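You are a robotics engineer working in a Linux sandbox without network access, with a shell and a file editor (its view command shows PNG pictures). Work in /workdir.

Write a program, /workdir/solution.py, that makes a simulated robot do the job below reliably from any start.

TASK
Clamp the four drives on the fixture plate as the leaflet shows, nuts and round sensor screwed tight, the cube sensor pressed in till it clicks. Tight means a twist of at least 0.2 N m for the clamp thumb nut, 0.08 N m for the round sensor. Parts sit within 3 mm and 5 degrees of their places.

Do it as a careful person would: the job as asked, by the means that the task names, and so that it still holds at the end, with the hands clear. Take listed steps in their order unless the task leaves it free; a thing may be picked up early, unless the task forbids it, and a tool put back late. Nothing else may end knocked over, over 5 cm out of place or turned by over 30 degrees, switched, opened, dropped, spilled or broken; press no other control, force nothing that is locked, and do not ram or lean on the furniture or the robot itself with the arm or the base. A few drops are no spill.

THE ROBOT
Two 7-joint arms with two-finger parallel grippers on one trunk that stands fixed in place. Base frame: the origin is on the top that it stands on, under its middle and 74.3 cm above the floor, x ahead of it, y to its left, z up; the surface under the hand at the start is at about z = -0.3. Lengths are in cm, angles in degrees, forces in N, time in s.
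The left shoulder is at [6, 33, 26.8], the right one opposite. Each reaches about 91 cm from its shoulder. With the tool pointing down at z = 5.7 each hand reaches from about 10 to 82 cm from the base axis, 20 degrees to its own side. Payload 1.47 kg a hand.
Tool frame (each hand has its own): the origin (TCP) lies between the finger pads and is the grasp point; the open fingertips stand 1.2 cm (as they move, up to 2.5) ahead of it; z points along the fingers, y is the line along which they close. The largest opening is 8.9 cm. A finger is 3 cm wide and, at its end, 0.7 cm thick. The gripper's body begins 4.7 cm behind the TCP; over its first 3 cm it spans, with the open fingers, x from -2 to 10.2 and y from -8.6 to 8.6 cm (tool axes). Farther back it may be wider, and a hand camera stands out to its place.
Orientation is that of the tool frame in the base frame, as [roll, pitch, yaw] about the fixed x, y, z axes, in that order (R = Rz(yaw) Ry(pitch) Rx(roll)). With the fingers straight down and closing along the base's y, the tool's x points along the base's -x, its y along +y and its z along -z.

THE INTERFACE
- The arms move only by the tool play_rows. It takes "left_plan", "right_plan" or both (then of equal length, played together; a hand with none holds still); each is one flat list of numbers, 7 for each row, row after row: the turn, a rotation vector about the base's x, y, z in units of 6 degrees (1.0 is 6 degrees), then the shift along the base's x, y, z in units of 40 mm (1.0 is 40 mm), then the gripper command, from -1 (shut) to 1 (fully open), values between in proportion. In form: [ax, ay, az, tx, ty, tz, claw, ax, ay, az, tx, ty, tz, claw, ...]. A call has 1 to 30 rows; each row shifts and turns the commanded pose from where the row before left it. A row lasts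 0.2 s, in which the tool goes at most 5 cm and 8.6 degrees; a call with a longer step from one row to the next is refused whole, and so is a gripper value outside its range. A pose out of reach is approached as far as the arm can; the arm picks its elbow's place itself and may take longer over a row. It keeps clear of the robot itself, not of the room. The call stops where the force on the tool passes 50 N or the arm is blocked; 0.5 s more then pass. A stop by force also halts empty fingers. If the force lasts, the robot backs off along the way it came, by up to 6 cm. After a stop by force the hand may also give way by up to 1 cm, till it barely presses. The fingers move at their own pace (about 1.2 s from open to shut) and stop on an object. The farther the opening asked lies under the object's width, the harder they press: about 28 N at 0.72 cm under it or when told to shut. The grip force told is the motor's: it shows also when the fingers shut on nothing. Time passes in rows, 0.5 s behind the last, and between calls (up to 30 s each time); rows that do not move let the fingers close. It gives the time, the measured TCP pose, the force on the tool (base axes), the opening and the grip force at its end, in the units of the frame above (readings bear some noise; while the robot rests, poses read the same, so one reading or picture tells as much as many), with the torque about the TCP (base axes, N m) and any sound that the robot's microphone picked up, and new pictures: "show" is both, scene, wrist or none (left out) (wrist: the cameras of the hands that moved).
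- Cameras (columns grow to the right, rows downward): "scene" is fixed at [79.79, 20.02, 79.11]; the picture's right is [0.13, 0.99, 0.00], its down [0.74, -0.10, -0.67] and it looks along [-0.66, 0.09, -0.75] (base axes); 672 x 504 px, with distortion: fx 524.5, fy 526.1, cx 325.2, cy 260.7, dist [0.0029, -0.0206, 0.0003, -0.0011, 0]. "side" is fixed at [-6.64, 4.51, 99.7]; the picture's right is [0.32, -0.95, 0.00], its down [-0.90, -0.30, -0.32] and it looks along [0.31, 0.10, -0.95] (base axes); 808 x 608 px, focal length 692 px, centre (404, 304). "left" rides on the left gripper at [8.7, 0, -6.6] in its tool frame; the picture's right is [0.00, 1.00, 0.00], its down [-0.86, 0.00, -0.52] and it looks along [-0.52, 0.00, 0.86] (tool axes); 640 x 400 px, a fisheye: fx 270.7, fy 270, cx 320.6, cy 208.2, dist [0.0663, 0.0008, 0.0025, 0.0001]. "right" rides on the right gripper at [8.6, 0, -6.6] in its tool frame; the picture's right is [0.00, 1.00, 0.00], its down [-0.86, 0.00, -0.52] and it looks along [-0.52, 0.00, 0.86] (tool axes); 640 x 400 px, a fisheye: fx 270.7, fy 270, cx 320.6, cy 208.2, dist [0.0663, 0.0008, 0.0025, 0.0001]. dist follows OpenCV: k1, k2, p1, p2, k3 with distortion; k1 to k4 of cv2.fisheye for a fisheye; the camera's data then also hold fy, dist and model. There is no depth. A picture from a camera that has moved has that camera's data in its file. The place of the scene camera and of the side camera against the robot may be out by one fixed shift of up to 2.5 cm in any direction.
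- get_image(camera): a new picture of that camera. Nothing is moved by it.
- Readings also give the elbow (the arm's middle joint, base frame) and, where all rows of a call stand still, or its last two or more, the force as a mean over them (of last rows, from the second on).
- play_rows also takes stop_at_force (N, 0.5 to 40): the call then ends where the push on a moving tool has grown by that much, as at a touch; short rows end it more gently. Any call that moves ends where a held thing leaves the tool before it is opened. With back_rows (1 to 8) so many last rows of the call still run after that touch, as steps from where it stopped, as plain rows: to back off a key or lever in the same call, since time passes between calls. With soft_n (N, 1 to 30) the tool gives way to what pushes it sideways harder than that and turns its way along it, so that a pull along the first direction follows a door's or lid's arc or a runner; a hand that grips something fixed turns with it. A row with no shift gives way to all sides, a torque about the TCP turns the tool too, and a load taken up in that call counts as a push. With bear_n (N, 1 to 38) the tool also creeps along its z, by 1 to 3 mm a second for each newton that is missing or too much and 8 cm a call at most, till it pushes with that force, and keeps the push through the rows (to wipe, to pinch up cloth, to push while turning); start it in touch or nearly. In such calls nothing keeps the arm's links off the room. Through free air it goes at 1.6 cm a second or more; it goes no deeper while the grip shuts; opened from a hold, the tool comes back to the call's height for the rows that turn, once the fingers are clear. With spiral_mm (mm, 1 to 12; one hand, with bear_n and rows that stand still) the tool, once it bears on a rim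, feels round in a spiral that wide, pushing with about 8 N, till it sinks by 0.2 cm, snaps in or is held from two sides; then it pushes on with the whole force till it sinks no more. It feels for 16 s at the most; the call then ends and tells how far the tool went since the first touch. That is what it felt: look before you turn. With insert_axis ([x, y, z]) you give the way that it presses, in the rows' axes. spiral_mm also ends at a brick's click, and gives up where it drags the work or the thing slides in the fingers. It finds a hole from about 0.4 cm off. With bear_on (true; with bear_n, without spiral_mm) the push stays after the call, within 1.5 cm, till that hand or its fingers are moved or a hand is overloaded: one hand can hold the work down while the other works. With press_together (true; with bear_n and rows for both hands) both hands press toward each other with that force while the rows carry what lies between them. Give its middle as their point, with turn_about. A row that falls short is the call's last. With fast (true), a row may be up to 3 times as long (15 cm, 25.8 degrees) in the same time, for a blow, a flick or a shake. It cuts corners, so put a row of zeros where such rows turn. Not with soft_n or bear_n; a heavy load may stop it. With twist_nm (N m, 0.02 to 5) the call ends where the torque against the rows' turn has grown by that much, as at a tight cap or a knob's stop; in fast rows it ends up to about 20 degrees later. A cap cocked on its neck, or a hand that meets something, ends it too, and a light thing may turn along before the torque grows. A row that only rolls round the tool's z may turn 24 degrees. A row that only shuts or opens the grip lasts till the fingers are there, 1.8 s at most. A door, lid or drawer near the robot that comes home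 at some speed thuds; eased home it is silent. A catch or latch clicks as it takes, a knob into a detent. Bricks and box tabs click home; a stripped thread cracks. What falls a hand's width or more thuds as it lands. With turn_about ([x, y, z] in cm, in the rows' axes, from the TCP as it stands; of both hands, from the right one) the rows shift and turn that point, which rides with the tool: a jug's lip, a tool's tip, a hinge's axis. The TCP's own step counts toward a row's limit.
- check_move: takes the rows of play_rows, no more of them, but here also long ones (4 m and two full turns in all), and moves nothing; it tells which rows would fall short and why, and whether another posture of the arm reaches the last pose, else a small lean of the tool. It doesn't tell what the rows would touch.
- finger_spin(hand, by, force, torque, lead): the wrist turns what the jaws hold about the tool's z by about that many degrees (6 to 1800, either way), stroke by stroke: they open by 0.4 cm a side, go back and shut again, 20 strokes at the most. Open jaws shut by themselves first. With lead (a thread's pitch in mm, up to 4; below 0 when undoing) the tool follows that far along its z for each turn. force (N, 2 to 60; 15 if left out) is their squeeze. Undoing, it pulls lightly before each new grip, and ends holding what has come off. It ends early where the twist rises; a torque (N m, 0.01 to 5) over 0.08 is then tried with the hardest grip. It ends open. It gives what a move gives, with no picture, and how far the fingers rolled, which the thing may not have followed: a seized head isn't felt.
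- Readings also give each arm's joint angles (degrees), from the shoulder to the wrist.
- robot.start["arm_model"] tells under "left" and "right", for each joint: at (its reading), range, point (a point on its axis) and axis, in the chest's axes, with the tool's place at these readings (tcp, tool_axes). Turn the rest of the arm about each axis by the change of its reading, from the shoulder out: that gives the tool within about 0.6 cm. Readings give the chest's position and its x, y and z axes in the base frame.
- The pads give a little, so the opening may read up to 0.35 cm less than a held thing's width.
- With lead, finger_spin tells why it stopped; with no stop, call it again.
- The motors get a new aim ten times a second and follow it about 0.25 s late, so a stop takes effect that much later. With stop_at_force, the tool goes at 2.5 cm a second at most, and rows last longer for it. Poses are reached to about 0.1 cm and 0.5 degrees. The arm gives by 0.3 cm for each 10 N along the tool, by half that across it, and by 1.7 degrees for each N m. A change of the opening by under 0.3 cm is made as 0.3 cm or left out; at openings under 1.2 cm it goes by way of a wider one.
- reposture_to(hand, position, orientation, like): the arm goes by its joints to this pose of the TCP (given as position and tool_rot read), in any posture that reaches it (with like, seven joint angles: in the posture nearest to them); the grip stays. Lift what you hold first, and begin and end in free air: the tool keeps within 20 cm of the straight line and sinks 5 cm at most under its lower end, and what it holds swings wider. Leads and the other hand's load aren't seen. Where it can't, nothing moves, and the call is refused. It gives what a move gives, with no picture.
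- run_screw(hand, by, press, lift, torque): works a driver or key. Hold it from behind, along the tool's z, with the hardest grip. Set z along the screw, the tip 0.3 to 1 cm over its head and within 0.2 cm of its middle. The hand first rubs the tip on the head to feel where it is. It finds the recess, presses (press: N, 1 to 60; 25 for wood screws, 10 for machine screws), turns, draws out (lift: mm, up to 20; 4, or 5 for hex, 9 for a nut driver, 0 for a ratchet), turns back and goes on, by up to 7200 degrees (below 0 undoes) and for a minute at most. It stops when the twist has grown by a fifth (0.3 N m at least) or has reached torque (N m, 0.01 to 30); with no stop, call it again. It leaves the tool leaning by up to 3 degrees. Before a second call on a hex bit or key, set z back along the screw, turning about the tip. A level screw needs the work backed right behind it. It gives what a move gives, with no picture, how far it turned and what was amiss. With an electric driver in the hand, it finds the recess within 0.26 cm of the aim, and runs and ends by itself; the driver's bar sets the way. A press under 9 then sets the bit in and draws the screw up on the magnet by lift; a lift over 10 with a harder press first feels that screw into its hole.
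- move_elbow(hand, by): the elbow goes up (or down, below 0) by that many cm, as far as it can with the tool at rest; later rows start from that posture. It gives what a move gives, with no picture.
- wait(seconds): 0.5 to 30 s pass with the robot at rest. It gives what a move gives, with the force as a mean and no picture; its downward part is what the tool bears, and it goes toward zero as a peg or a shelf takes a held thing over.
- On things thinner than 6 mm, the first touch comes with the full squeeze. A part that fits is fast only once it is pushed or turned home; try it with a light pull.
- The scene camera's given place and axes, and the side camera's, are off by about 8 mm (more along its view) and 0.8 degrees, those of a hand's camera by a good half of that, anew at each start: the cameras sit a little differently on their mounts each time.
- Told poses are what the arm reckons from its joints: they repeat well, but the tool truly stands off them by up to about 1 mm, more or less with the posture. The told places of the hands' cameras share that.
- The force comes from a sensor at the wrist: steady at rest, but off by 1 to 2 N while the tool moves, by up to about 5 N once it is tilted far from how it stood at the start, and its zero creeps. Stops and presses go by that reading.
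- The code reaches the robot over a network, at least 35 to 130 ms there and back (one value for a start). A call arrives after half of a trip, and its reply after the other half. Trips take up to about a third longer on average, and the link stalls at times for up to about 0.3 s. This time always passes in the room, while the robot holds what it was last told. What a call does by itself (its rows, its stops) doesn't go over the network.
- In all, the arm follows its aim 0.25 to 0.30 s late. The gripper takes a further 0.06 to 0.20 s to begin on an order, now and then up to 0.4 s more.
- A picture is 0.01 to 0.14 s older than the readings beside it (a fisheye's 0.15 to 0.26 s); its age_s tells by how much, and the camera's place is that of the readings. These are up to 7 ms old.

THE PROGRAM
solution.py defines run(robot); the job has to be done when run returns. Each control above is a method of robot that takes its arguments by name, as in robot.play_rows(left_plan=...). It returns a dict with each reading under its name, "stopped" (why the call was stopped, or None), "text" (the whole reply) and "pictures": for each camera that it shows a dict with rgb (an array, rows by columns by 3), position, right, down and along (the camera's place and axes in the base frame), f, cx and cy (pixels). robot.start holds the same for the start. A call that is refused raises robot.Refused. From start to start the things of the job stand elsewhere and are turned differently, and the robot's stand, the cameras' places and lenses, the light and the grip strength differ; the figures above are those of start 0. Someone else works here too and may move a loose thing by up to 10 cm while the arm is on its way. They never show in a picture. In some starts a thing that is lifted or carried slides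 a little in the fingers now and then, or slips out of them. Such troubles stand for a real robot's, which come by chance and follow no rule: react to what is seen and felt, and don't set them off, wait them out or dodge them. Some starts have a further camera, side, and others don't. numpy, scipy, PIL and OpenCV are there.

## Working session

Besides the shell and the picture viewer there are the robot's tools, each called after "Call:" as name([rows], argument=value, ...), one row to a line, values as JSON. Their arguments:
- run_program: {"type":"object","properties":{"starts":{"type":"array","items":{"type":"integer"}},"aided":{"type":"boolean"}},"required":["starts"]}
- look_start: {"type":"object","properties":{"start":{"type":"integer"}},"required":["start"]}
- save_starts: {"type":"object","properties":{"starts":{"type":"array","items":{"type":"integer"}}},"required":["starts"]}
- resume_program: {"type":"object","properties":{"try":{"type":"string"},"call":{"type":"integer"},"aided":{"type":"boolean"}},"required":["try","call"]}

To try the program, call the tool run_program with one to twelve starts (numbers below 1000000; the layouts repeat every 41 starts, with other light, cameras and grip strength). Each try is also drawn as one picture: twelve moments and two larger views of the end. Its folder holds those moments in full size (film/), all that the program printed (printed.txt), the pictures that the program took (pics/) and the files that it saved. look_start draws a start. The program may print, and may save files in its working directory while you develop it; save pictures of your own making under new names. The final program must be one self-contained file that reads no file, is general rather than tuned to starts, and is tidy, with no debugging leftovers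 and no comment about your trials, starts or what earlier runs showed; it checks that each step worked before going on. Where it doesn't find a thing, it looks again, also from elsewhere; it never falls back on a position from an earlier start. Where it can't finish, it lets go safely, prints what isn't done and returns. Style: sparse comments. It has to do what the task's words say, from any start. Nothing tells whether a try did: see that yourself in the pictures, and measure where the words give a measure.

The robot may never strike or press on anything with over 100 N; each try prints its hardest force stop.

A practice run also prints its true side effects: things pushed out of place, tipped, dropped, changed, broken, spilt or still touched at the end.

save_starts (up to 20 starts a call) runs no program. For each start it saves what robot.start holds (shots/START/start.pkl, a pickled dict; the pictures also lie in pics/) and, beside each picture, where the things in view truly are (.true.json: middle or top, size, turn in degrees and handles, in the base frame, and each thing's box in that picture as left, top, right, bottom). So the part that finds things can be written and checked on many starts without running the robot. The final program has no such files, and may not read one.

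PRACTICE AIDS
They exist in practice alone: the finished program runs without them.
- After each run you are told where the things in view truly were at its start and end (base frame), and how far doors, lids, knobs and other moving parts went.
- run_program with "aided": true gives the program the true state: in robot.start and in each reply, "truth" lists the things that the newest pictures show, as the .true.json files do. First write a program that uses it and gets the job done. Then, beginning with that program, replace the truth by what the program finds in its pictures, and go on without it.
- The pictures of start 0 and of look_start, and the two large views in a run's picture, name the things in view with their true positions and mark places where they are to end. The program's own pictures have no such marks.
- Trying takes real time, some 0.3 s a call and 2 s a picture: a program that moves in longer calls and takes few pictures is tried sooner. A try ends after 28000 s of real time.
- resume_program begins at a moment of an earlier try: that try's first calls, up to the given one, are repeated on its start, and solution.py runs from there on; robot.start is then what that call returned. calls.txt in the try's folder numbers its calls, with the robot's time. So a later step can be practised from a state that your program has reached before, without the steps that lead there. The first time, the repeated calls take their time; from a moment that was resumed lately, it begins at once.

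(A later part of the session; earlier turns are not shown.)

Call:
run_program(starts=[0,7,11], aided=true)

```text
start 0: the program ran to its end; ended at 53 s after 33 calls; force stops 0; side effects: none; picture: runs/007_start0/film.png
truly, at the start (base frame, cm): fixture plate middle [14.3, 13.6, 5.4], turned -83.0 degrees; comb block middle [40.9, 31.6, 1.2], turned -66.0 degrees; comb block middle [37.2, 11.9, 1.2], turned 130.0 degrees; red test drive middle [24.6, 34.4, 3.8], turned -82.0 degrees; yellow test drive middle [23.9, 39.5, 3.8], turned -82.0 degrees; blue test drive middle [24.9, 31.8, 3.8], turned -82.0 degrees; green test drive middle [24.2, 37.0, 3.8], turned -82.0 degrees; spacer sleeve middle [37.0, 3.1, 4.0], turned -85.0 degrees; spacer sleeve middle [37.6, -2.4, 4.0], turned -85.0 degrees; clamp bar middle [35.3, 27.1, 0.6], turned -85.0 degrees; clamp thumb nut middle [17.2, -0.3, 0.7], turned 52.0 degrees; clamp thumb nut middle [37.0, -7.1, 0.7], turned 153.0 degrees; round sensor middle [29.1, 25.9, 0.6], turned 59.0 degrees; cube sensor middle [47.5, -3.0, 0.5], turned -179.0 degrees; peg board middle [31.1, -0.2, 0.8], turned -85.0 degrees; memory strip middle [32.3, -12.6, 1.9], turned 5.0 degrees
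truly, at the end (base frame, cm): fixture plate middle [14.3, 13.6, 5.4], turned -83.0 degrees; comb block middle [40.9, 31.6, 1.2], turned -66.0 degrees; comb block middle [37.2, 11.9, 1.2], turned 130.0 degrees; red test drive middle [24.6, 34.4, 3.8], turned -82.0 degrees; yellow test drive middle [23.9, 39.5, 3.8], turned -82.0 degrees; blue test drive middle [24.9, 31.8, 3.8], turned -82.0 degrees; green test drive middle [24.2, 37.0, 3.8], turned -82.0 degrees; spacer sleeve middle [37.0, 3.1, 4.0], turned -85.0 degrees; spacer sleeve middle [37.6, -2.4, 4.0], turned -85.0 degrees; clamp bar middle [35.3, 27.1, 0.6], turned -85.0 degrees; clamp thumb nut middle [17.2, -0.3, 0.7], turned 52.0 degrees; clamp thumb nut middle [37.0, -7.1, 0.7], turned 153.0 degrees; round sensor middle [29.1, 25.9, 0.6], turned 59.0 degrees; cube sensor middle [47.5, -3.0, 0.5], turned -179.0 degrees; peg board middle [31.1, -0.2, 0.8], turned -85.0 degrees; memory strip middle [32.3, -12.6, 1.9], turned 5.0 degrees
   #1 1.7 l repost  p[12.74,58.27,45.54] r[179.7,0.1,174.9] F[0.0,-0.1,0.0] T[0.01,0.0,0.0] w8.88/0.0 q[-74,-35,0,110,0,105,100] d1  
   #2 3.1 r repost  p[36.9,-14.56,28.1] r[179.9,-10.2,160.0] F[0.0,0.2,0.0] T[-0.02,0.0,0.02] w8.88/0.0 q[40,-18,-12,125,4,79,-132] d1  
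   #5 8.9 r repost  p[35.45,2.57,26.51] r[179.8,-14.9,-4.7] F[0.1,-0.1,-0.1] T[0.02,0.02,0.0] w8.88/0.0 q[36,-9,19,122,-12,59,65] d3  
   #6 10.3 r play_r1  p[35.45,2.57,26.51] r[179.8,-14.9,-4.7] F[0.0,-0.1,0.0] T[0.03,0.0,0.0] w5.0/0.1   
the right arm finds no way to [26. 26. 28.]
   #9 14.1 r repost  p[18.73,2.74,24.47] r[-179.8,-24.8,-110.1] F[-0.1,0.0,0.0] T[-0.01,0.01,0.02] w5.0/0.0 q[-32,-27,90,108,19,97,160] d3  
   #10 15.5 r play_r1  p[18.72,2.75,24.46] r[-179.8,-24.8,-110.1] F[0.0,0.0,0.0] T[0.0,0.01,0.02] w8.88/0.0   
   #13 19.2 r repost  p[12.67,-58.28,45.44] r[-179.8,0.3,-175.0] F[-0.3,0.1,0.3] T[-0.02,-0.03,0.0] w8.88/0.1 q[-74,-35,-1,110,0,105,100] d1  
   #14 23.7 l repost  p[29.99,67.49,28.77] r[180.0,-22.3,-90.0] F[-0.2,0.0,-0.1] T[-0.01,-0.03,0.0] w8.88/0.1 q[65,-85,-56,94,-55,127,-91] d2  
   #17 28.8 l repost  p[24.23,21.03,28.22] r[-153.9,-0.5,59.6] F[0.0,-0.2,0.0] T[0.03,0.01,0.0] w8.88/0.0 q[-42,-55,50,131,23,112,50] d2  
   #18 30.6 l repost  p[36.77,35.21,28.73] r[-179.7,-22.1,120.2] F[-0.2,0.0,-0.1] T[0.0,-0.02,0.01] w8.88/0.2 q[-94,-86,53,125,41,108,64] d3  
   #19 32.0 l play_r1  p[36.77,35.19,28.74] r[-179.8,-22.1,120.1] F[0.2,-0.2,-0.2] T[0.04,0.04,0.01] w5.0/0.2   
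   #22 35.0 l repost  p[30.71,33.1,31.43] r[-179.4,-8.4,45.7] F[0.0,-0.2,-0.1] T[0.03,0.0,0.01] w5.0/0.0 q[-42,-62,28,143,21,88,20] d2  
   #23 36.5 l repost  p[35.45,25.2,27.49] r[-179.9,-15.0,-9.9] F[0.1,0.4,-0.3] T[-0.05,-0.01,-0.02] w5.0/0.1 q[-9,-51,19,152,18,64,-11] d1  
   #24 37.9 l play_r1  p[35.45,25.2,27.49] r[-180.0,-15.0,-9.8] F[0.1,0.0,-0.3] T[-0.01,0.0,-0.01] w2.0/0.0   
   #27 42.4 l repost  p[33.98,15.98,28.76] r[-180.0,-5.0,179.7] F[-0.1,-0.2,-0.2] T[0.03,-0.01,0.0] w2.0/0.0 q[48,-27,-15,131,-4,79,-144] d1  
   #28 44.2 l play_r1  p[33.98,15.99,28.78] r[-179.9,-5.0,179.8] F[0.1,-0.2,-0.1] T[0.03,0.0,0.0] w8.88/0.0   
   #31 51.8 l repost  p[17.09,7.03,26.48] r[-179.9,-25.0,80.2] F[0.0,-0.2,-0.3] T[0.06,0.0,0.01] w8.88/0.1 q[48,-21,24,129,-4,92,150] d1

start 7: the program ran to its end; ended at 54 s after 33 calls; force stops 0; side effects: none; picture: runs/007_start7/film.png
truly, at the start (base frame, cm): fixture plate middle [20.6, 53.3, 5.0], turned -160.0 degrees; comb block middle [38.0, 74.3, 0.9], turned -71.0 degrees; comb block middle [42.5, 57.6, 0.9], turned -106.0 degrees; red test drive middle [18.2, 70.4, 3.5], turned -70.0 degrees; yellow test drive middle [16.5, 75.3, 3.5], turned -70.0 degrees; blue test drive middle [19.1, 68.0, 3.5], turned -70.0 degrees; green test drive middle [17.3, 72.9, 3.5], turned -70.0 degrees; spacer sleeve middle [40.5, 37.0, 3.7], turned -92.0 degrees; spacer sleeve middle [40.4, 31.4, 3.7], turned -92.0 degrees; clamp bar middle [36.1, 58.6, 0.2], turned -86.0 degrees; clamp thumb nut middle [29.9, 38.8, 1.0], turned 177.0 degrees; clamp thumb nut middle [28.5, 30.5, 1.0], turned 75.0 degrees; round sensor middle [23.1, 32.7, 0.3], turned 139.0 degrees; cube sensor middle [35.4, 47.0, 0.2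], turned -83.0 degrees; burn-in card middle [32.7, 2.9, 1.1], turned -86.0 degrees; memory strip middle [31.6, 17.9, 1.6], turned 4.0 degrees
truly, at the end (base frame, cm): fixture plate middle [20.6, 53.3, 5.0], turned -160.0 degrees; comb block middle [38.0, 74.3, 0.9], turned -71.0 degrees; comb block middle [42.5, 57.6, 0.9], turned -106.0 degrees; red test drive middle [18.2, 70.4, 3.5], turned -70.0 degrees; yellow test drive middle [16.5, 75.3, 3.5], turned -70.0 degrees; blue test drive middle [19.1, 68.0, 3.5], turned -70.0 degrees; green test drive middle [17.3, 72.9, 3.5], turned -70.0 degrees; spacer sleeve middle [40.5, 37.0, 3.7], turned -92.0 degrees; spacer sleeve middle [40.4, 31.4, 3.7], turned -92.0 degrees; clamp bar middle [36.1, 58.6, 0.2], turned -86.0 degrees; clamp thumb nut middle [29.9, 38.8, 1.0], turned 177.0 degrees; clamp thumb nut middle [28.5, 30.5, 1.0], turned 75.0 degrees; round sensor middle [23.1, 32.7, 0.3], turned 139.0 degrees; cube sensor middle [35.4, 47.0, 0.2], turned -83.0 degrees; memory strip middle [31.6, 17.9, 1.6], turned 4.0 degrees; burn-in card middle [32.7, 2.9, 1.1], turned -86.0 degrees
   #1 1.2 l repost  p[12.8,58.31,45.52] r[179.6,-0.1,167.2] F[0.1,0.5,0.2] T[-0.08,0.01,0.01] w8.88/0.0 q[-76,-35,1,110,0,105,92] d1  
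   #2 3.4 r repost  p[36.9,-14.39,28.11] r[-179.9,-10.1,160.0] F[-0.1,0.1,0.0] T[-0.02,-0.03,0.01] w8.88/0.1 q[40,-17,-12,125,4,79,-132] d1  
   #5 9.9 r repost  p[35.36,2.6,26.49] r[180.0,-14.9,-4.9] F[0.2,-0.2,0.1] T[0.02,0.04,0.0] w8.88/0.1 q[37,-9,18,123,-12,59,66] d2  
   #6 11.3 r play_r1  p[35.36,2.6,26.48] r[180.0,-14.9,-4.9] F[0.2,-0.1,0.2] T[0.02,0.04,0.0] w4.99/0.1   
the right arm finds no way to [26. 26. 28.]
   #9 15.2 r repost  p[18.71,2.74,24.5] r[-179.9,-25.1,-110.1] F[0.1,0.2,0.0] T[-0.02,0.01,-0.03] w4.99/0.0 q[-33,-27,91,108,19,97,160] d3  
   #10 16.9 r play_r1  p[18.69,2.75,24.49] r[-179.9,-25.1,-110.0] F[0.1,0.2,-0.1] T[-0.04,0.01,-0.04] w8.88/0.2   
   #13 20.7 r repost  p[12.75,-58.23,45.45] r[-179.9,0.1,-174.8] F[0.1,0.1,0.3] T[-0.01,0.01,0.0] w8.88/0.0 q[-74,-35,0,110,0,105,100] d1  
   #14 25.1 l repost  p[30.03,67.52,28.72] r[179.9,-21.9,-90.0] F[-0.5,0.0,0.2] T[0.0,-0.06,0.03] w8.88/0.0 q[65,-86,-56,94,-55,127,-91] d2  
   #17 30.1 l repost  p[24.27,21.08,28.19] r[-153.8,-0.8,59.9] F[-0.4,1.4,-0.4] T[-0.18,-0.03,0.08] w8.88/0.0 q[-42,-55,51,131,23,112,51] d2  
   #18 31.9 l repost  p[36.79,35.24,28.74] r[179.9,-22.0,120.0] F[0.0,0.3,-0.7] T[-0.01,0.0,0.03] w8.88/0.1 q[-94,-86,53,126,41,108,64] d3  
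   #19 33.3 l play_r1  p[36.78,35.22,28.73] r[179.9,-22.0,120.0] F[0.2,0.5,-0.6] T[-0.05,0.03,0.05] w4.99/0.1   
   #22 36.3 l repost  p[30.73,33.02,31.38] r[-179.4,-8.6,45.4] F[-0.1,-0.2,0.0] T[0.02,-0.03,0.02] w4.99/0.1 q[-42,-62,28,143,21,88,19] d2  
   #23 37.8 l repost  p[35.5,25.16,27.5] r[-179.9,-14.8,-9.8] F[0.1,-0.2,0.3] T[0.03,0.02,0.02] w4.99/0.1 q[-10,-51,20,152,18,64,-11] d1  
   #24 39.2 l play_r1  p[35.5,25.17,27.5] r[180.0,-14.9,-9.8] F[0.0,-0.2,-0.1] T[0.03,0.0,0.03] w2.0/0.0   
   #27 43.7 l repost  p[34.06,15.99,28.74] r[-180.0,-4.9,179.9] F[-0.4,0.4,-0.3] T[-0.07,-0.04,0.01] w2.0/0.0 q[49,-27,-16,131,-4,79,-144] d0  
   #28 45.5 l play_r1  p[34.06,15.99,28.72] r[-179.9,-4.9,179.9] F[-0.2,0.3,-0.2] T[-0.07,-0.02,0.01] w8.83/0.0   
   #31 53.1 l repost  p[17.15,7.05,26.48] r[179.9,-25.0,80.2] F[0.5,0.5,-0.5] T[-0.04,0.03,0.04] w8.83/0.0 q[49,-21,24,129,-4,92,150] d0

start 11: the program ran to its end; ended at 57 s after 33 calls; force stops 0; side effects: none; picture: runs/007_start11/film.png
truly, at the start (base frame, cm): fixture plate middle [21.0, 15.5, 5.0], turned -83.0 degrees; comb block middle [39.1, 31.3, 0.9], turned 124.0 degrees; comb block middle [42.2, -5.1, 0.9], turned -93.0 degrees; red test drive middle [25.1, 31.7, 3.5], turned -92.0 degrees; yellow test drive middle [25.3, 36.9, 3.5], turned -92.0 degrees; blue test drive middle [25.1, 29.1, 3.5], turned -92.0 degrees; green test drive middle [25.2, 34.3, 3.5], turned -92.0 degrees; spacer sleeve middle [34.6, 0.1, 3.7], turned -93.0 degrees; spacer sleeve middle [34.3, -5.5, 3.7], turned -93.0 degrees; clamp bar middle [38.7, 15.1, 0.3], turned -135.0 degrees; clamp thumb nut middle [33.5, -10.5, 0.4], turned -4.0 degrees; clamp thumb nut middle [15.4, -5.2, 0.4], turned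 134.0 degrees; round sensor middle [26.7, 1.5, 0.9], turned -21.0 degrees; cube sensor middle [26.6, -4.5, 0.8], turned 31.0 degrees; drive fixture leaflet middle [58.2, 12.8, 12.7], turned -91.0 degrees; peg board middle [28.3, -2.4, 0.5], turned -93.0 degrees
truly, at the end (base frame, cm): fixture plate middle [21.0, 15.5, 5.0], turned -83.0 degrees; comb block middle [39.1, 31.3, 0.9], turned 124.0 degrees; comb block middle [42.2, -5.1, 0.9], turned -93.0 degrees; red test drive middle [25.1, 31.7, 3.5], turned -92.0 degrees; yellow test drive middle [25.3, 36.9, 3.5], turned -92.0 degrees; blue test drive middle [25.1, 29.1, 3.5], turned -92.0 degrees; green test drive middle [25.2, 34.3, 3.5], turned -92.0 degrees; spacer sleeve middle [34.6, 0.1, 3.7], turned -93.0 degrees; spacer sleeve middle [34.3, -5.5, 3.7], turned -93.0 degrees; clamp bar middle [38.7, 15.1, 0.3], turned -135.0 degrees; clamp thumb nut middle [33.5, -10.5, 0.4], turned -4.0 degrees; clamp thumb nut middle [15.4, -5.2, 0.4], turned 134.0 degrees; round sensor middle [26.7, 1.5, 0.9], turned -21.0 degrees; cube sensor middle [26.6, -4.5, 0.8], turned 31.0 degrees; peg board middle [28.3, -2.4, 0.5], turned -93.0 degrees; memory strip middle [27.8, -15.5, 1.6], turned -1.0 degrees
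   #1 2.5 l repost  p[12.79,58.28,45.4] r[-179.8,-0.1,175.2] F[0.1,0.3,0.2] T[-0.04,0.02,0.0] w8.89/0.2 q[-74,-35,0,110,0,105,101] d1  
   #2 4.2 r repost  p[36.87,-14.5,28.1] r[179.8,-10.0,159.8] F[0.4,-0.3,0.2] T[0.03,0.06,-0.01] w8.89/0.0 q[17,-18,8,125,10,80,-138] d1  
   #5 10.2 r repost  p[35.47,2.6,26.46] r[-180.0,-15.0,-5.0] F[0.2,-0.1,-0.1] T[0.01,0.03,0.01] w8.89/0.1 q[39,-9,16,123,-12,59,66] d1  
   #6 11.6 r play_r1  p[35.45,2.6,26.48] r[-180.0,-15.0,-5.0] F[0.2,-0.2,-0.1] T[0.02,0.03,0.01] w4.99/0.0   
the right arm finds no way to [26. 26. 28.]
   #9 15.5 r repost  p[18.72,2.79,24.47] r[-179.9,-25.2,-110.1] F[0.0,0.1,-0.3] T[-0.03,0.0,0.01] w4.99/0.1 q[-34,-33,88,107,24,100,156] d1  
   #10 16.9 r play_r1  p[18.75,2.79,24.48] r[-179.9,-25.1,-110.1] F[0.1,0.2,-0.3] T[-0.05,0.02,0.0] w8.89/0.1   
   #13 21.5 r repost  p[12.87,-58.27,45.54] r[179.9,-0.1,-174.8] F[0.0,-0.3,-0.5] T[0.05,-0.01,0.0] w8.89/0.0 q[-74,-35,0,110,0,105,100] d1  
   #14 26.9 l repost  p[29.94,67.58,28.72] r[179.9,-22.0,-89.8] F[-0.2,-0.3,0.1] T[0.06,-0.03,0.0] w8.89/0.1 q[65,-86,-56,94,-55,127,-91] d2  
   #17 32.1 l repost  p[24.26,21.08,28.26] r[-153.6,-0.4,59.8] F[0.3,-0.2,0.3] T[0.0,0.03,-0.01] w8.89/0.1 q[-42,-55,51,131,22,112,51] d2  
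   #18 34.1 l repost  p[36.8,35.21,28.79] r[179.9,-22.0,120.2] F[0.2,0.1,0.1] T[-0.03,0.0,0.01] w8.89/0.0 q[-94,-86,53,126,41,108,64] d3  
   #19 35.8 l play_r1  p[36.74,35.21,28.79] r[179.9,-22.0,120.1] F[0.2,0.2,0.0] T[-0.05,0.02,0.02] w4.99/0.0   
   #22 38.9 l repost  p[30.69,33.09,31.36] r[-179.5,-8.4,45.8] F[0.1,0.0,0.3] T[0.0,0.02,0.01] w4.99/0.1 q[-43,-62,28,143,21,88,20] d2  
   #23 40.4 l repost  p[35.44,25.15,27.54] r[-179.7,-14.9,-10.2] F[0.3,0.3,0.5] T[-0.03,0.05,0.0] w4.99/0.0 q[-9,-51,20,152,18,64,-11] d1  
   #24 41.8 l play_r1  p[35.45,25.14,27.53] r[-179.7,-15.0,-10.1] F[-0.1,0.1,0.3] T[-0.01,-0.01,0.0] w2.0/0.1   
   #27 46.5 l repost  p[34.01,15.96,28.76] r[180.0,-5.0,179.9] F[0.3,0.4,0.2] T[-0.07,0.05,0.0] w2.0/0.1 q[49,-27,-16,131,-4,79,-144] d0  
   #28 48.4 l play_r1  p[33.96,16.03,28.8] r[180.0,-4.9,180.0] F[0.4,0.1,-0.1] T[-0.03,0.06,0.01] w8.89/0.1   
   #31 56.1 l repost  p[17.09,7.0,26.49] r[180.0,-25.1,79.9] F[0.5,0.3,0.3] T[-0.07,0.07,0.04] w8.89/0.2 q[48,-21,24,129,-4,92,150] d1
```

```bash
cd /workdir && ls -la && wc -l src/*.py *.py
```

```text
total 18876
drwxr-xr-x  8 agent agent     4096 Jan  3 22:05 .
drwxr-xr-x 22 root  root      4096 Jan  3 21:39 ..
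-rw-r--r--  1 agent agent     4014 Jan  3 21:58 ba0.py
-rw-r--r--  1 agent agent     2409 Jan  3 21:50 base0.py
-rw-r--r--  1 agent agent      235 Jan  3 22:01 build.py
-rw-r--r--  1 agent agent 19209606 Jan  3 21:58 cams1.pkl
-rw-r--r--  1 agent agent     1257 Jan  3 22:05 dev_log.py
-rw-r--r--  1 agent agent     1133 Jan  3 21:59 meas.py
-rw-r--r--  1 agent agent      781 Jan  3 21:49 mont.py
drwxr-xr-x  2 agent agent     4096 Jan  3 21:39 pics
-rw-r--r--  1 agent agent     1237 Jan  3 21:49 plot_lay.py
drwxr-xr-x  8 agent agent     4096 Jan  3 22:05 runs
drwxr-xr-x 45 agent agent     4096 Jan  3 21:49 shots
-rw-r--r--  1 agent agent    31442 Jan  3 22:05 solution.py
drwxr-xr-x  2 agent agent     4096 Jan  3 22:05 src
drwxr-xr-x  3 agent agent     4096 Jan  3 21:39 start0
-rw-r--r--  1 agent agent     1610 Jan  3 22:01 t1.py
-rw-r--r--  1 agent agent     1323 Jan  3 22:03 t2.py
-rw-r--r--  1 agent agent      283 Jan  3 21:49 tr.py
drwxr-xr-x  2 agent agent     4096 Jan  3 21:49 v
-rw-r--r--  1 agent agent     1642 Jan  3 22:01 x1.py
-rw-r--r--  1 agent agent      970 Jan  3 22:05 x2.py
   87 src/a_geom.py
  107 src/b_arm.py
  217 src/c_shapes.py
   74 src/f_world.py
  172 src/g_motion.py
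   67 ba0.py
   49 base0.py
    7 build.py
   20 dev_log.py
   22 meas.py
   14 mont.py
   21 plot_lay.py
  694 solution.py
   34 t1.py
   27 t2.py
    7 tr.py
   25 x1.py
   17 x2.py
 1661 total
```

```bash
cd /workdir && cat src/a_geom.py src/b_arm.py src/c_shapes.py
```

```text
"""Builds the drive fixture: round sensor, combs, drives, sleeves, bar, nuts, cube sensor.

Lengths are in cm. A pose is a 4 x 4 matrix in the base frame unless it says otherwise.
"""
import itertools

import cv2
import numpy as np
from scipy import ndimage
from scipy.spatial.transform import Rotation

X, Y, Z = np.eye(3)
HANDS = ("left", "right")


# ---------------------------------------------------------------- geometry

def unit(v):
    v = np.asarray(v, float)
    return v / (np.linalg.norm(v, axis=-1, keepdims=True) + 1e-12)


def norm(v):
    return np.linalg.norm(v, axis=-1)


def pose(p=(0, 0, 0), R=np.eye(3)):
    T = np.eye(4)
    T[:3, :3], T[:3, 3] = R, p
    return T


def shift(x=0.0, y=0.0, z=0.0):
    return pose((x, y, z))


def turn(axis, degrees):
    return pose(R=Rotation.from_rotvec(unit(axis) * np.radians(degrees)).as_matrix())


def flat(x, y, z, yaw):
    return shift(x, y, z) @ turn(Z, yaw)


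def inv(T):
    return pose(-T[:3, :3].T @ T[:3, 3], T[:3, :3].T)


def apply(T, P):
    return np.asarray(P, float) @ T[:3, :3].T + T[:3, 3]


def about(point, T):
    return pose(point) @ T @ pose(-np.asarray(point))


def twist(x):
    return pose(x[:3], Rotation.from_rotvec(x[3:6]).as_matrix())


def untwist(T):
    return np.r_[T[:3, 3], Rotation.from_matrix(T[:3, :3]).as_rotvec()]


def yaw_of(T):
    return np.degrees(np.arctan2(T[1, 0], T[0, 0]))


def tilt_of(T):
    return np.degrees(np.arccos(np.clip(T[2, 2], -1, 1)))


def wrap(degrees, period=360.0):
    return (degrees + period / 2) % period - period / 2


def gap(A, B):
    """Distance and angle between two poses."""
    x = untwist(inv(A) @ B)
    return norm(x[:3]), np.degrees(norm(x[3:]))


def blend(A, B, share):
    return A @ twist(untwist(inv(A) @ B) * share)


DOWN = turn(Y, 180)
from a_geom import *  #dev


# ---------------------------------------------------------------- arm model

def spin(axis, angles):
    """Rotation matrices about a coordinate axis (1 is y, 2 is z)."""
    c, s = np.cos(angles), np.sin(angles)
    R = np.zeros(np.shape(angles) + (3, 3))
    i, j = (axis + 1) % 3, (axis + 2) % 3
    R[..., axis, axis], R[..., i, i], R[..., j, j], R[..., j, i], R[..., i, j] = 1, c, c, s, -s
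    return R


def beads(a, b, radius, count):
    return np.c_[np.linspace(a, b, count), np.full(count, radius)]


# Spheres (x, y, z, radius) that wrap each link, from its joint, with all joints at zero.
LINK_SPHERES = {
    0: beads((0, 0, 0), (0, -3, 0), 5.6, 2),
    1: np.r_[beads((0, -7, 0), (0, -7, 9), 5.3, 3), beads((0, -3, 12), (0, 0, 16), 5.3, 2)],
    2: np.r_[beads((0, 0, -8), (3, 0, -2), 5.0, 2), beads((5.25, 0, 0), (5.25, 3, 0), 5.0, 2)],
    3: np.r_[beads((0, 7, 0), (-6, 6, 8), 4.7, 3), beads((-7.75, 1, 10), (-7.75, 0, 15), 4.7, 2)],
    4: np.r_[beads((0, 0, -15), (0, -2, -11), 4.4, 2), beads((0, -6, -7), (0, -6, 0), 3.9, 3)],
    5: np.r_[beads((0, 0, 0), (-7.6, 0, -0.5), 4.7, 3), beads((-7.6, 0, 3), (-7.6, 0, 8), 4.4, 2)],
}
HAND_SPHERES = np.array([[0, 0, -13, 4.8], [0, 2, -8.5, 4.0], [0, -2, -8.5, 4.0], [8.7, 0, -8.2, 2.6],
                         [0, 6, -5.5, 2.6], [0, -6, -5.5, 2.6], [0, 0, -0.5, 3.3]])


class Arm:
    """Forward and inverse kinematics of one arm, from the model that the robot tells."""

    def __init__(self, model, chest):
        P, A = np.array(model["point"], float), unit(model["axis"])
        tool = pose(model["tcp"], np.array(model["tool_axes"]).T)
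        for i, angle in enumerate(model["at"]):
            back = about(P[i], turn(A[i], -angle))
            P[i + 1:], A[i + 1:], tool = apply(back, P[i + 1:]), A[i + 1:] @ back[:3, :3].T, back @ tool
        self.axis = np.abs(A).argmax(1)
        self.sign = np.sign(A[np.arange(7), self.axis])
        self.shoulder = P[0] + chest
        self.offsets = np.diff(np.r_[P, [tool[:3, 3]]], axis=0) * [1, 0, 1]
        self.tool = np.round(tool[:3, :3])
        self.low, self.high = np.array(model["range"], float).T

    def frames(self, Q):
        Q = np.radians(np.atleast_2d(Q)) * self.sign
        R, p = np.eye(3), np.tile(self.shoulder, (len(Q), 1))
        turns, points = [], [p]
        for i in range(7):
            R = R @ spin(self.axis[i], Q[:, i])
            p = p + R @ self.offsets[i]
            turns.append(R)
            points.append(p)
        return turns + [R @ self.tool], points

    def forward(self, q):
        R, p = self.frames(q)
        return pose(p[7][0], R[7][0])

    def spheres(self, Q):
        """Centres, radii and link numbers of the spheres that wrap the arm and its hand."""
        R, p = self.frames(Q)
        sets = {**LINK_SPHERES, 7: HAND_SPHERES}
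        centres = [s[:, :3] @ R[k].transpose(0, 2, 1) + p[k][:, None] for k, s in sets.items()]
        return (np.concatenate(centres, 1), np.concatenate([s[:, 3] for s in sets.values()]),
                np.concatenate([np.full(len(s), k) for k, s in sets.items()]))

    def slack(self, Q):
        return np.minimum(Q - self.low, self.high - Q)

    def solve(self, T, step=6.0):
        """All postures that reach a pose, sampled along the last joint."""
        q7 = np.tile(np.radians(np.arange(self.low[6] + 1, self.high[6], step)), 4)
        side, flip = (np.repeat(v, len(q7) // 4) for v in ([1, 1, -1, -1], [1, -1, 1, -1]))
        R7 = T[:3, :3] @ self.tool.T
        R6 = R7 @ spin(2, -q7)
        reach = T[:3, 3] - R7 @ self.offsets[6] - R6 @ self.offsets[5] - self.shoulder
        upper, fore = self.offsets[1] + self.offsets[2], self.offsets[3]
        with np.errstate(invalid="ignore"):
            bend = np.arccos(((reach ** 2).sum(1) - upper @ upper - fore @ fore) / (2 * norm(upper) * norm(fore)))
            q4 = bend + np.arctan2(upper[0], upper[2]) - np.arctan2(fore[0], fore[2])
            a = upper @ spin(1, q4) + fore
            b = np.einsum("nji,nj->ni", R6, reach)
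            q6 = side * np.arccos(a[:, 2] / np.hypot(b[:, 0], b[:, 2])) - np.arctan2(b[:, 0], b[:, 2])
            b = np.einsum("nij,nj->ni", spin(1, q6), b)
            q5 = np.arctan2(a[:, 1], a[:, 0]) - np.arctan2(b[:, 1], b[:, 0])
            R3 = R6 @ spin(1, -q6) @ spin(2, -q5) @ spin(1, -q4)
            q2 = flip * np.arccos(R3[:, 2, 2])
        q1 = np.arctan2(flip * R3[:, 1, 2], flip * R3[:, 0, 2])
        q3 = np.arctan2(flip * R3[:, 2, 1], -flip * R3[:, 2, 0])
        Q = np.degrees(np.c_[q1, q2, q3, q4, q5, q6, q7]) * self.sign
        Q = wrap(Q[np.isfinite(Q).all(1)])
        return Q[self.slack(Q).min(1) > 0]

    def follow(self, Q, T, rounds=3):
        """The nearest postures that reach a pose close by."""
        Q = np.array(np.atleast_2d(Q), float)
        for _ in range(rounds):
            R, p = self.frames(Q)
            axes = np.stack([R[i][:, :, self.axis[i]] * self.sign[i] for i in range(7)], 1)
            J = np.concatenate([np.cross(axes, p[7][:, None] - np.stack(p[:7], 1)) / 30, axes], 2)
            miss = np.c_[(T[:3, 3] - p[7]) / 30, Rotation.from_matrix(T[:3, :3] @ R[7].transpose(0, 2, 1)).as_rotvec()]
            Q += np.degrees(J @ np.linalg.solve(J.transpose(0, 2, 1) @ J + 1e-4 * np.eye(6), miss[..., None]))[..., 0]
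        return Q, norm(miss) < 0.01
from b_arm import *  #dev


# ---------------------------------------------------------------- shapes of the parts

class Solid:
    """A convex piece between two polygons with equally many corners."""

    def __init__(self, low, high, paint, drawn="all"):
        self.low, self.high = low, high = np.asarray(low, float), np.asarray(high, float)
        self.paint, self.drawn = paint, drawn
        self.centre = np.r_[low, high].mean(0)
        self.radius = norm(np.r_[low, high] - self.centre).max()
        lid = np.cross(low[1] - low[0], low[2] - low[1])
        normals = unit(np.r_[np.cross(np.roll(low, -1, 0) - low, high - low), [lid, lid]])
        points = np.r_[low, low[:1], high[:1]]
        self.normals = normals * np.sign(((points - self.centre) * normals).sum(1))[:, None]
        self.levels = (self.normals * points).sum(1)

    def moved(self, T):
        return Solid(apply(T, self.low), apply(T, self.high), self.paint, self.drawn)

    def holds(self, P):
        return (P @ self.normals.T <= self.levels).all(1)

    def hides(self, P, eye):
        sight = eye - P
        hidden = norm(np.cross(unit(sight), self.centre - P)) < self.radius
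        room, rate = self.levels - P[hidden] @ self.normals.T - 0.01, sight[hidden] @ self.normals.T + 1e-9
        enter = np.where(rate < 0, room / rate, 0).max(1, initial=0)
        leave = np.where(rate > 0, room / rate, 1).min(1, initial=1)
        hidden[hidden] = enter < leave
        return hidden

    def edges(self):
        n, N = len(self.low), self.normals
        for i in range(n if self.drawn else 0):
            yield self.high[i], self.high[(i + 1) % n], N[i], N[-1]
            if self.drawn != "top":
                yield self.low[i], self.high[i], N[i], N[(i - 1) % n]
            if self.drawn == "all":
                yield self.low[i], self.low[(i + 1) % n], N[i], N[-2]

    def skin(self, spacing):
        """Scattered points of the surface and their normals."""
        a, b, c, d = self.low, np.roll(self.low, -1, 0), np.roll(self.high, -1, 0), self.high
        triangles = np.concatenate([np.stack(np.broadcast_arrays(*t), 1)
                                    for t in ((a, b, c), (a, c, d), (a, b, a.mean(0)), (c, d, d.mean(0)))])
        normals = np.r_[self.normals[:-2], self.normals[:-2], np.repeat(self.normals[-2:], len(a), 0)]
        area = np.cumsum(norm(np.cross(triangles[:, 1] - triangles[:, 0], triangles[:, 2] - triangles[:, 0]))) / 2
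        index = np.searchsorted(area, np.arange(0, area[-1], spacing ** 2))
        shares = np.random.default_rng(0).dirichlet([1, 1, 1], len(index))
        return np.einsum("nk,nkj->nj", shares, triangles[index]), normals[index]


def prism(outline, z0, z1, paint, drawn="all"):
    outline = np.asarray(outline, float)
    return Solid(*(np.c_[outline, np.full(len(outline), z)] for z in (z0, z1)), paint, drawn)


def block(x0, x1, y0, y1, z0, z1, paint, drawn="all"):
    return prism([(x0, y0), (x1, y0), (x1, y1), (x0, y1)], z0, z1, paint, drawn)


def rod(radius, z0, z1, paint, drawn="all", at=(0, 0), sides=32):
    angles = np.arange(sides) * 2 * np.pi / sides
    return prism(radius * np.c_[np.cos(angles), np.sin(angles)] + at, z0, z1, paint, drawn)


def rail(axis, start, end, profile, paint):
    """A profile drawn out along x (axis 0) or y (axis 1)."""
    return Solid(*(np.insert(np.array(profile, float), axis, v, 1) for v in (start, end)), paint)


class Shape:
    """Edge and surface samples of a part, and the coarse bodies (centre, half size, round) that bound it."""

    def __init__(self, solids, spacing, bodies=None, is_round=False):
        self.solids, self.spacing, self.is_round = solids, spacing, is_round
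        self.corners = np.concatenate([np.r_[s.low, s.high] for s in solids])
        low, high = self.corners.min(0), self.corners.max(0)
        self.centre, self.half = (low + high) / 2, (high - low) / 2
        self.bodies = bodies or [(self.centre, self.half, is_round)]
        rows, paints, skins, skin_paints = [], [], [], []
        for solid in solids:
            others = [s for s in solids if s is not solid]
            for a, b, n1, n2 in solid.edges():
                count = max(1, round(norm(b - a) / spacing))
                P = a + np.outer((np.arange(count) + 0.5) / count, b - a)
                P = P[~self.seam(P, n1, n2, [s for s in others if s.paint == solid.paint])]
                rows += [(*p, *((b - a) / count), *n1, *n2) for p in P]
                paints += [solid.paint] * len(P)
            P, N = solid.skin(1.6 * spacing)
            bare = ~np.any([s.holds(P + 0.004 * N) for s in others] + [np.zeros(len(P), bool)], 0)
            skins.append(np.c_[P, N][bare])
            skin_paints += [solid.paint] * bare.sum()
        self.points, self.steps, self.n1, self.n2 = np.split(np.array(rows), 4, 1)
        self.smooth = (self.n1 * self.n2).sum(1) > 0.9
        self.skin, self.skin_normals = np.split(np.concatenate(skins), 2, 1)
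        self.paints, self.skin_paints = np.array(paints), np.array(skin_paints)

    @staticmethod
    def seam(P, n1, n2, others):
        """Where a face runs on flush into another piece, so that no edge shows."""
        def inside(offset):
            return np.any([s.holds(P + 0.02 * offset) for s in others] + [np.zeros(len(P), bool)], 0)
        return (inside(n1 - n2) | inside(n2 - n1)) & ~inside(n1 + n2)

    def hides(self, P, eye):
        hidden = np.zeros(len(P), bool)
        near = norm(np.cross(unit(eye - P), self.centre - P)) < norm(self.half)
        if near.any():
            hidden[near] = np.any([s.hides(P[near], eye) for s in self.solids], 0)
        return hidden


PLATE_TOP, STUD_X, STUD_TOP, COLLAR_TOP = 0.8, 7.2, 11.25, 1.3
BOSS, BOSS_TOP, BOSS_STUD_TOP = (7.4, -5.2), 2.0, 2.5
POCKET_Y, RIM_TOP = 4.8, 1.2
SLOTS, SLOT_FLOOR = (-3.9, -1.3, 1.3, 3.9), 0.8
SLEEVE_LENGTH, BAR_THICKNESS, CLIP_TOP = 7.33, 1.2, 1.6
BOARD_TOP, PEGS = 0.6, ((-2.8, 6.2), (2.8, 6.2))
# The leaflet's order, toward the round sensor.
DRIVES = ("red", "yellow", "blue", "green")


def plate_shape():
    solids = [block(-9, 9, -6.8, 6.8, 0, PLATE_TOP, "pale", "top"), rod(1.0, PLATE_TOP, BOSS_TOP, "steel", at=BOSS),
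              rod(0.25, BOSS_TOP, BOSS_STUD_TOP, "steel", "", BOSS, 8)]
    bodies = [((0, 0, RIM_TOP / 2), (9, 6.8, RIM_TOP / 2), False), ((*BOSS, 1), (1, 1, 1), True)]
    for side in (-1, 1):
        at = (side * STUD_X, 0)
        solids += [rod(1.2, PLATE_TOP, COLLAR_TOP, "steel", at=at), rod(0.4, COLLAR_TOP, STUD_TOP, "steel", "upper", at)]
        bodies.append(((*at, STUD_TOP / 2), (0.4, 0.4, STUD_TOP / 2), True))
        for axis, length, inner in ((0, 5.75, 1.05), (1, 1.45, 5.35)):
            profile = np.array([(0, PLATE_TOP), (0.4, PLATE_TOP), (0.4, RIM_TOP), (0.15, RIM_TOP), (0, RIM_TOP - 0.15)])
            wall = rail(axis, -length, length, profile + [inner, 0], "steel")
            solids += [wall.moved(flat(0, side * POCKET_Y, 0, yaw)) for yaw in (0, 180)]
    return Shape(solids, 0.25, bodies)


def comb_shape():
    solids = [rail(0, -5.3, 5.3, [(-1, 0), (-0.25, 0), (-0.25, 2.8), (-0.45, 3), (-1, 3)], "cream"),
              block(-5.3, 5.3, -0.25, 1, 0, SLOT_FLOOR, "cream")]
    for x in (-2.6, 0, 2.6):
        tooth = np.array([(-0.88, SLOT_FLOOR), (0.88, SLOT_FLOOR), (0.88, 2.8), (0.68, 3), (-0.68, 3), (-0.88, 2.8)])
        solids.append(rail(1, -0.25, 1, tooth + [x, 0], "cream"))
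    for side in (-1, 1):
        tooth = np.array([(4.32, SLOT_FLOOR), (5.3, SLOT_FLOOR), (5.3, 3), (4.52, 3), (4.32, 2.8)])
        solids.append(rail(1, -0.25, 1, tooth * [side, 1], "cream"))
    return Shape(solids, 0.2)


def bar_shape():
    top = BAR_THICKNESS
    wall = rail(0, -1.13, 1.13, [(0.83, top), (1.13, top), (1.13, CLIP_TOP), (0.83, CLIP_TOP)], "dark")
    return Shape([block(-8.6, 8.6, -1.5, 1.5, top - 0.03, top, "pale", "top"),
                  block(-8.6, 8.6, -1.5, 1.5, 0, top - 0.03, "steel", "")]
                 + [rod(0.5, top, top + 0.005, "hole", "top", (x, 0)) for x in (-STUD_X, STUD_X)]
                 + [wall.moved(turn(Z, yaw)) for yaw in (0, 90, 180, 270)], 0.2,
                 [((0, 0, top / 2), (8.6, 1.5, top / 2), False), ((0, 0, CLIP_TOP / 2), (1.13, 1.13, CLIP_TOP / 2), False)])


SHAPES = {
    "plate": plate_shape(),
    "comb": comb_shape(),
    "bar": bar_shape(),
    "sleeve": Shape([rod(0.9, 0, SLEEVE_LENGTH, "black"), rod(0.5, -0.005, SLEEVE_LENGTH + 0.005, "hole")],
                    0.15, is_round=True),
    "nut": Shape([rod(0.8, 0, 0.7, "brass"), rod(1.33, 0.7, 1.9, "brass"), rod(0.42, -0.005, 1.905, "hole")],
                 0.12, is_round=True),
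    "round": Shape([rod(0.94, 0, 0.85, "brass", sides=6), rod(0.77, 0.85, 2.5, "steel"), rod(0.8, 1.25, 2.15, "red"),
                    rod(0.26, 2.5, 3.1, "brass", sides=16)], 0.1, is_round=True),
    "cube": Shape([block(-0.8, 0.8, -0.8, 0.8, 0, 1.6, "purple"), rod(0.26, 1.6, 2.2, "brass", sides=16)], 0.1),
    "board": Shape([block(-5, 5, -9, 9, 0, BOARD_TOP, "dark")], 0.4,
                   [((0, 0, BOARD_TOP / 2), (5, 9, BOARD_TOP / 2), False)] + [((*p, 1.1), (0.4, 0.4, 1.1), True) for p in PEGS]),
    "rack": Shape([block(-5.5, 5.5, -6, 6, 0, 0.6, "dark"), block(-4.8, 4.8, -5.5, 5.5, 0.6, 2.4, "dark", "")], 0.4),
    **{colour: Shape([block(-0.35, 0.35, -5, 5, 0, 7, "brass" if colour == "yellow" else colour)], 0.25)
       for colour in DRIVES},
}

FULL_OPENING = 8.9


def tip_reach(opening):
    """How far the fingertips stand ahead of the TCP; they swing forward as they close."""
    return np.sqrt(5.5 ** 2 - (opening / 2 - 0.9) ** 2) - 3.07


def finger_solids(opening):
    y, z = opening / 2, tip_reach(opening)
    finger = [block(-1.5, 1.5, y, y + 0.7, z - 3.8, z, "dark"), block(-1.3, 1.3, y + 0.7, y + 1.35, z - 4.5, z - 1.2, "dark", ""),
              block(-1.9, 1.9, y - 0.3, y + 6, z - 8, z - 3.7, "dark", "")]
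    return finger + [s.moved(turn(Z, 180)) for s in finger]


def shell(low, high, spacing):
    """Points on the faces of a box."""
    axes = [np.linspace(a, b, int(np.ceil((b - a) / spacing)) + 1) for a, b in zip(low, high)]
    P = np.stack(np.meshgrid(*axes), -1).reshape(-1, 3)
    return P[(np.isclose(P, low) | np.isclose(P, high)).any(1)]


def hand_points(openings):
    """Points on the fingers, and on the rest of the hand, in the tool frame."""
    fingers, links = [], []
    for opening in openings:
        y, z = opening / 2, tip_reach(opening)
        fingers += [shell((-1.45, y, z - 3.8), (1.45, y + 0.7, z - 0.03), 0.7),
                    shell((-1.3, y + 1.35, z - 4.5), (1.3, y + 1.35, z - 1.2), 0.7)]
        links += [shell((-1.5, y + out, z - back), (1.5, y + out, z - back), 0.75)
                  for out, back in ((1.8, 4.5), (2.4, 5.1), (3, 5.7), (3.7, 6), (4.4, 6.3), (5.1, 6.5), (5.1, 7.5))]
    fingers, links = np.concatenate(fingers), np.concatenate(links)
    rest = [links, links * [1, -1, 1], shell((-2.2, -5.3, -8), (2.2, 5.3, -4.7), 1.1),
            shell((-4.3, -5, -16), (3.6, 5, -9), 1.5), shell((7, -1.6, -10), (10.3, 1.6, -6), 1.1),
            np.linspace((4, 0, -13), (7, 0, -9), 5)]
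    return np.r_[fingers, fingers * [1, -1, 1]], np.concatenate(rest)
```

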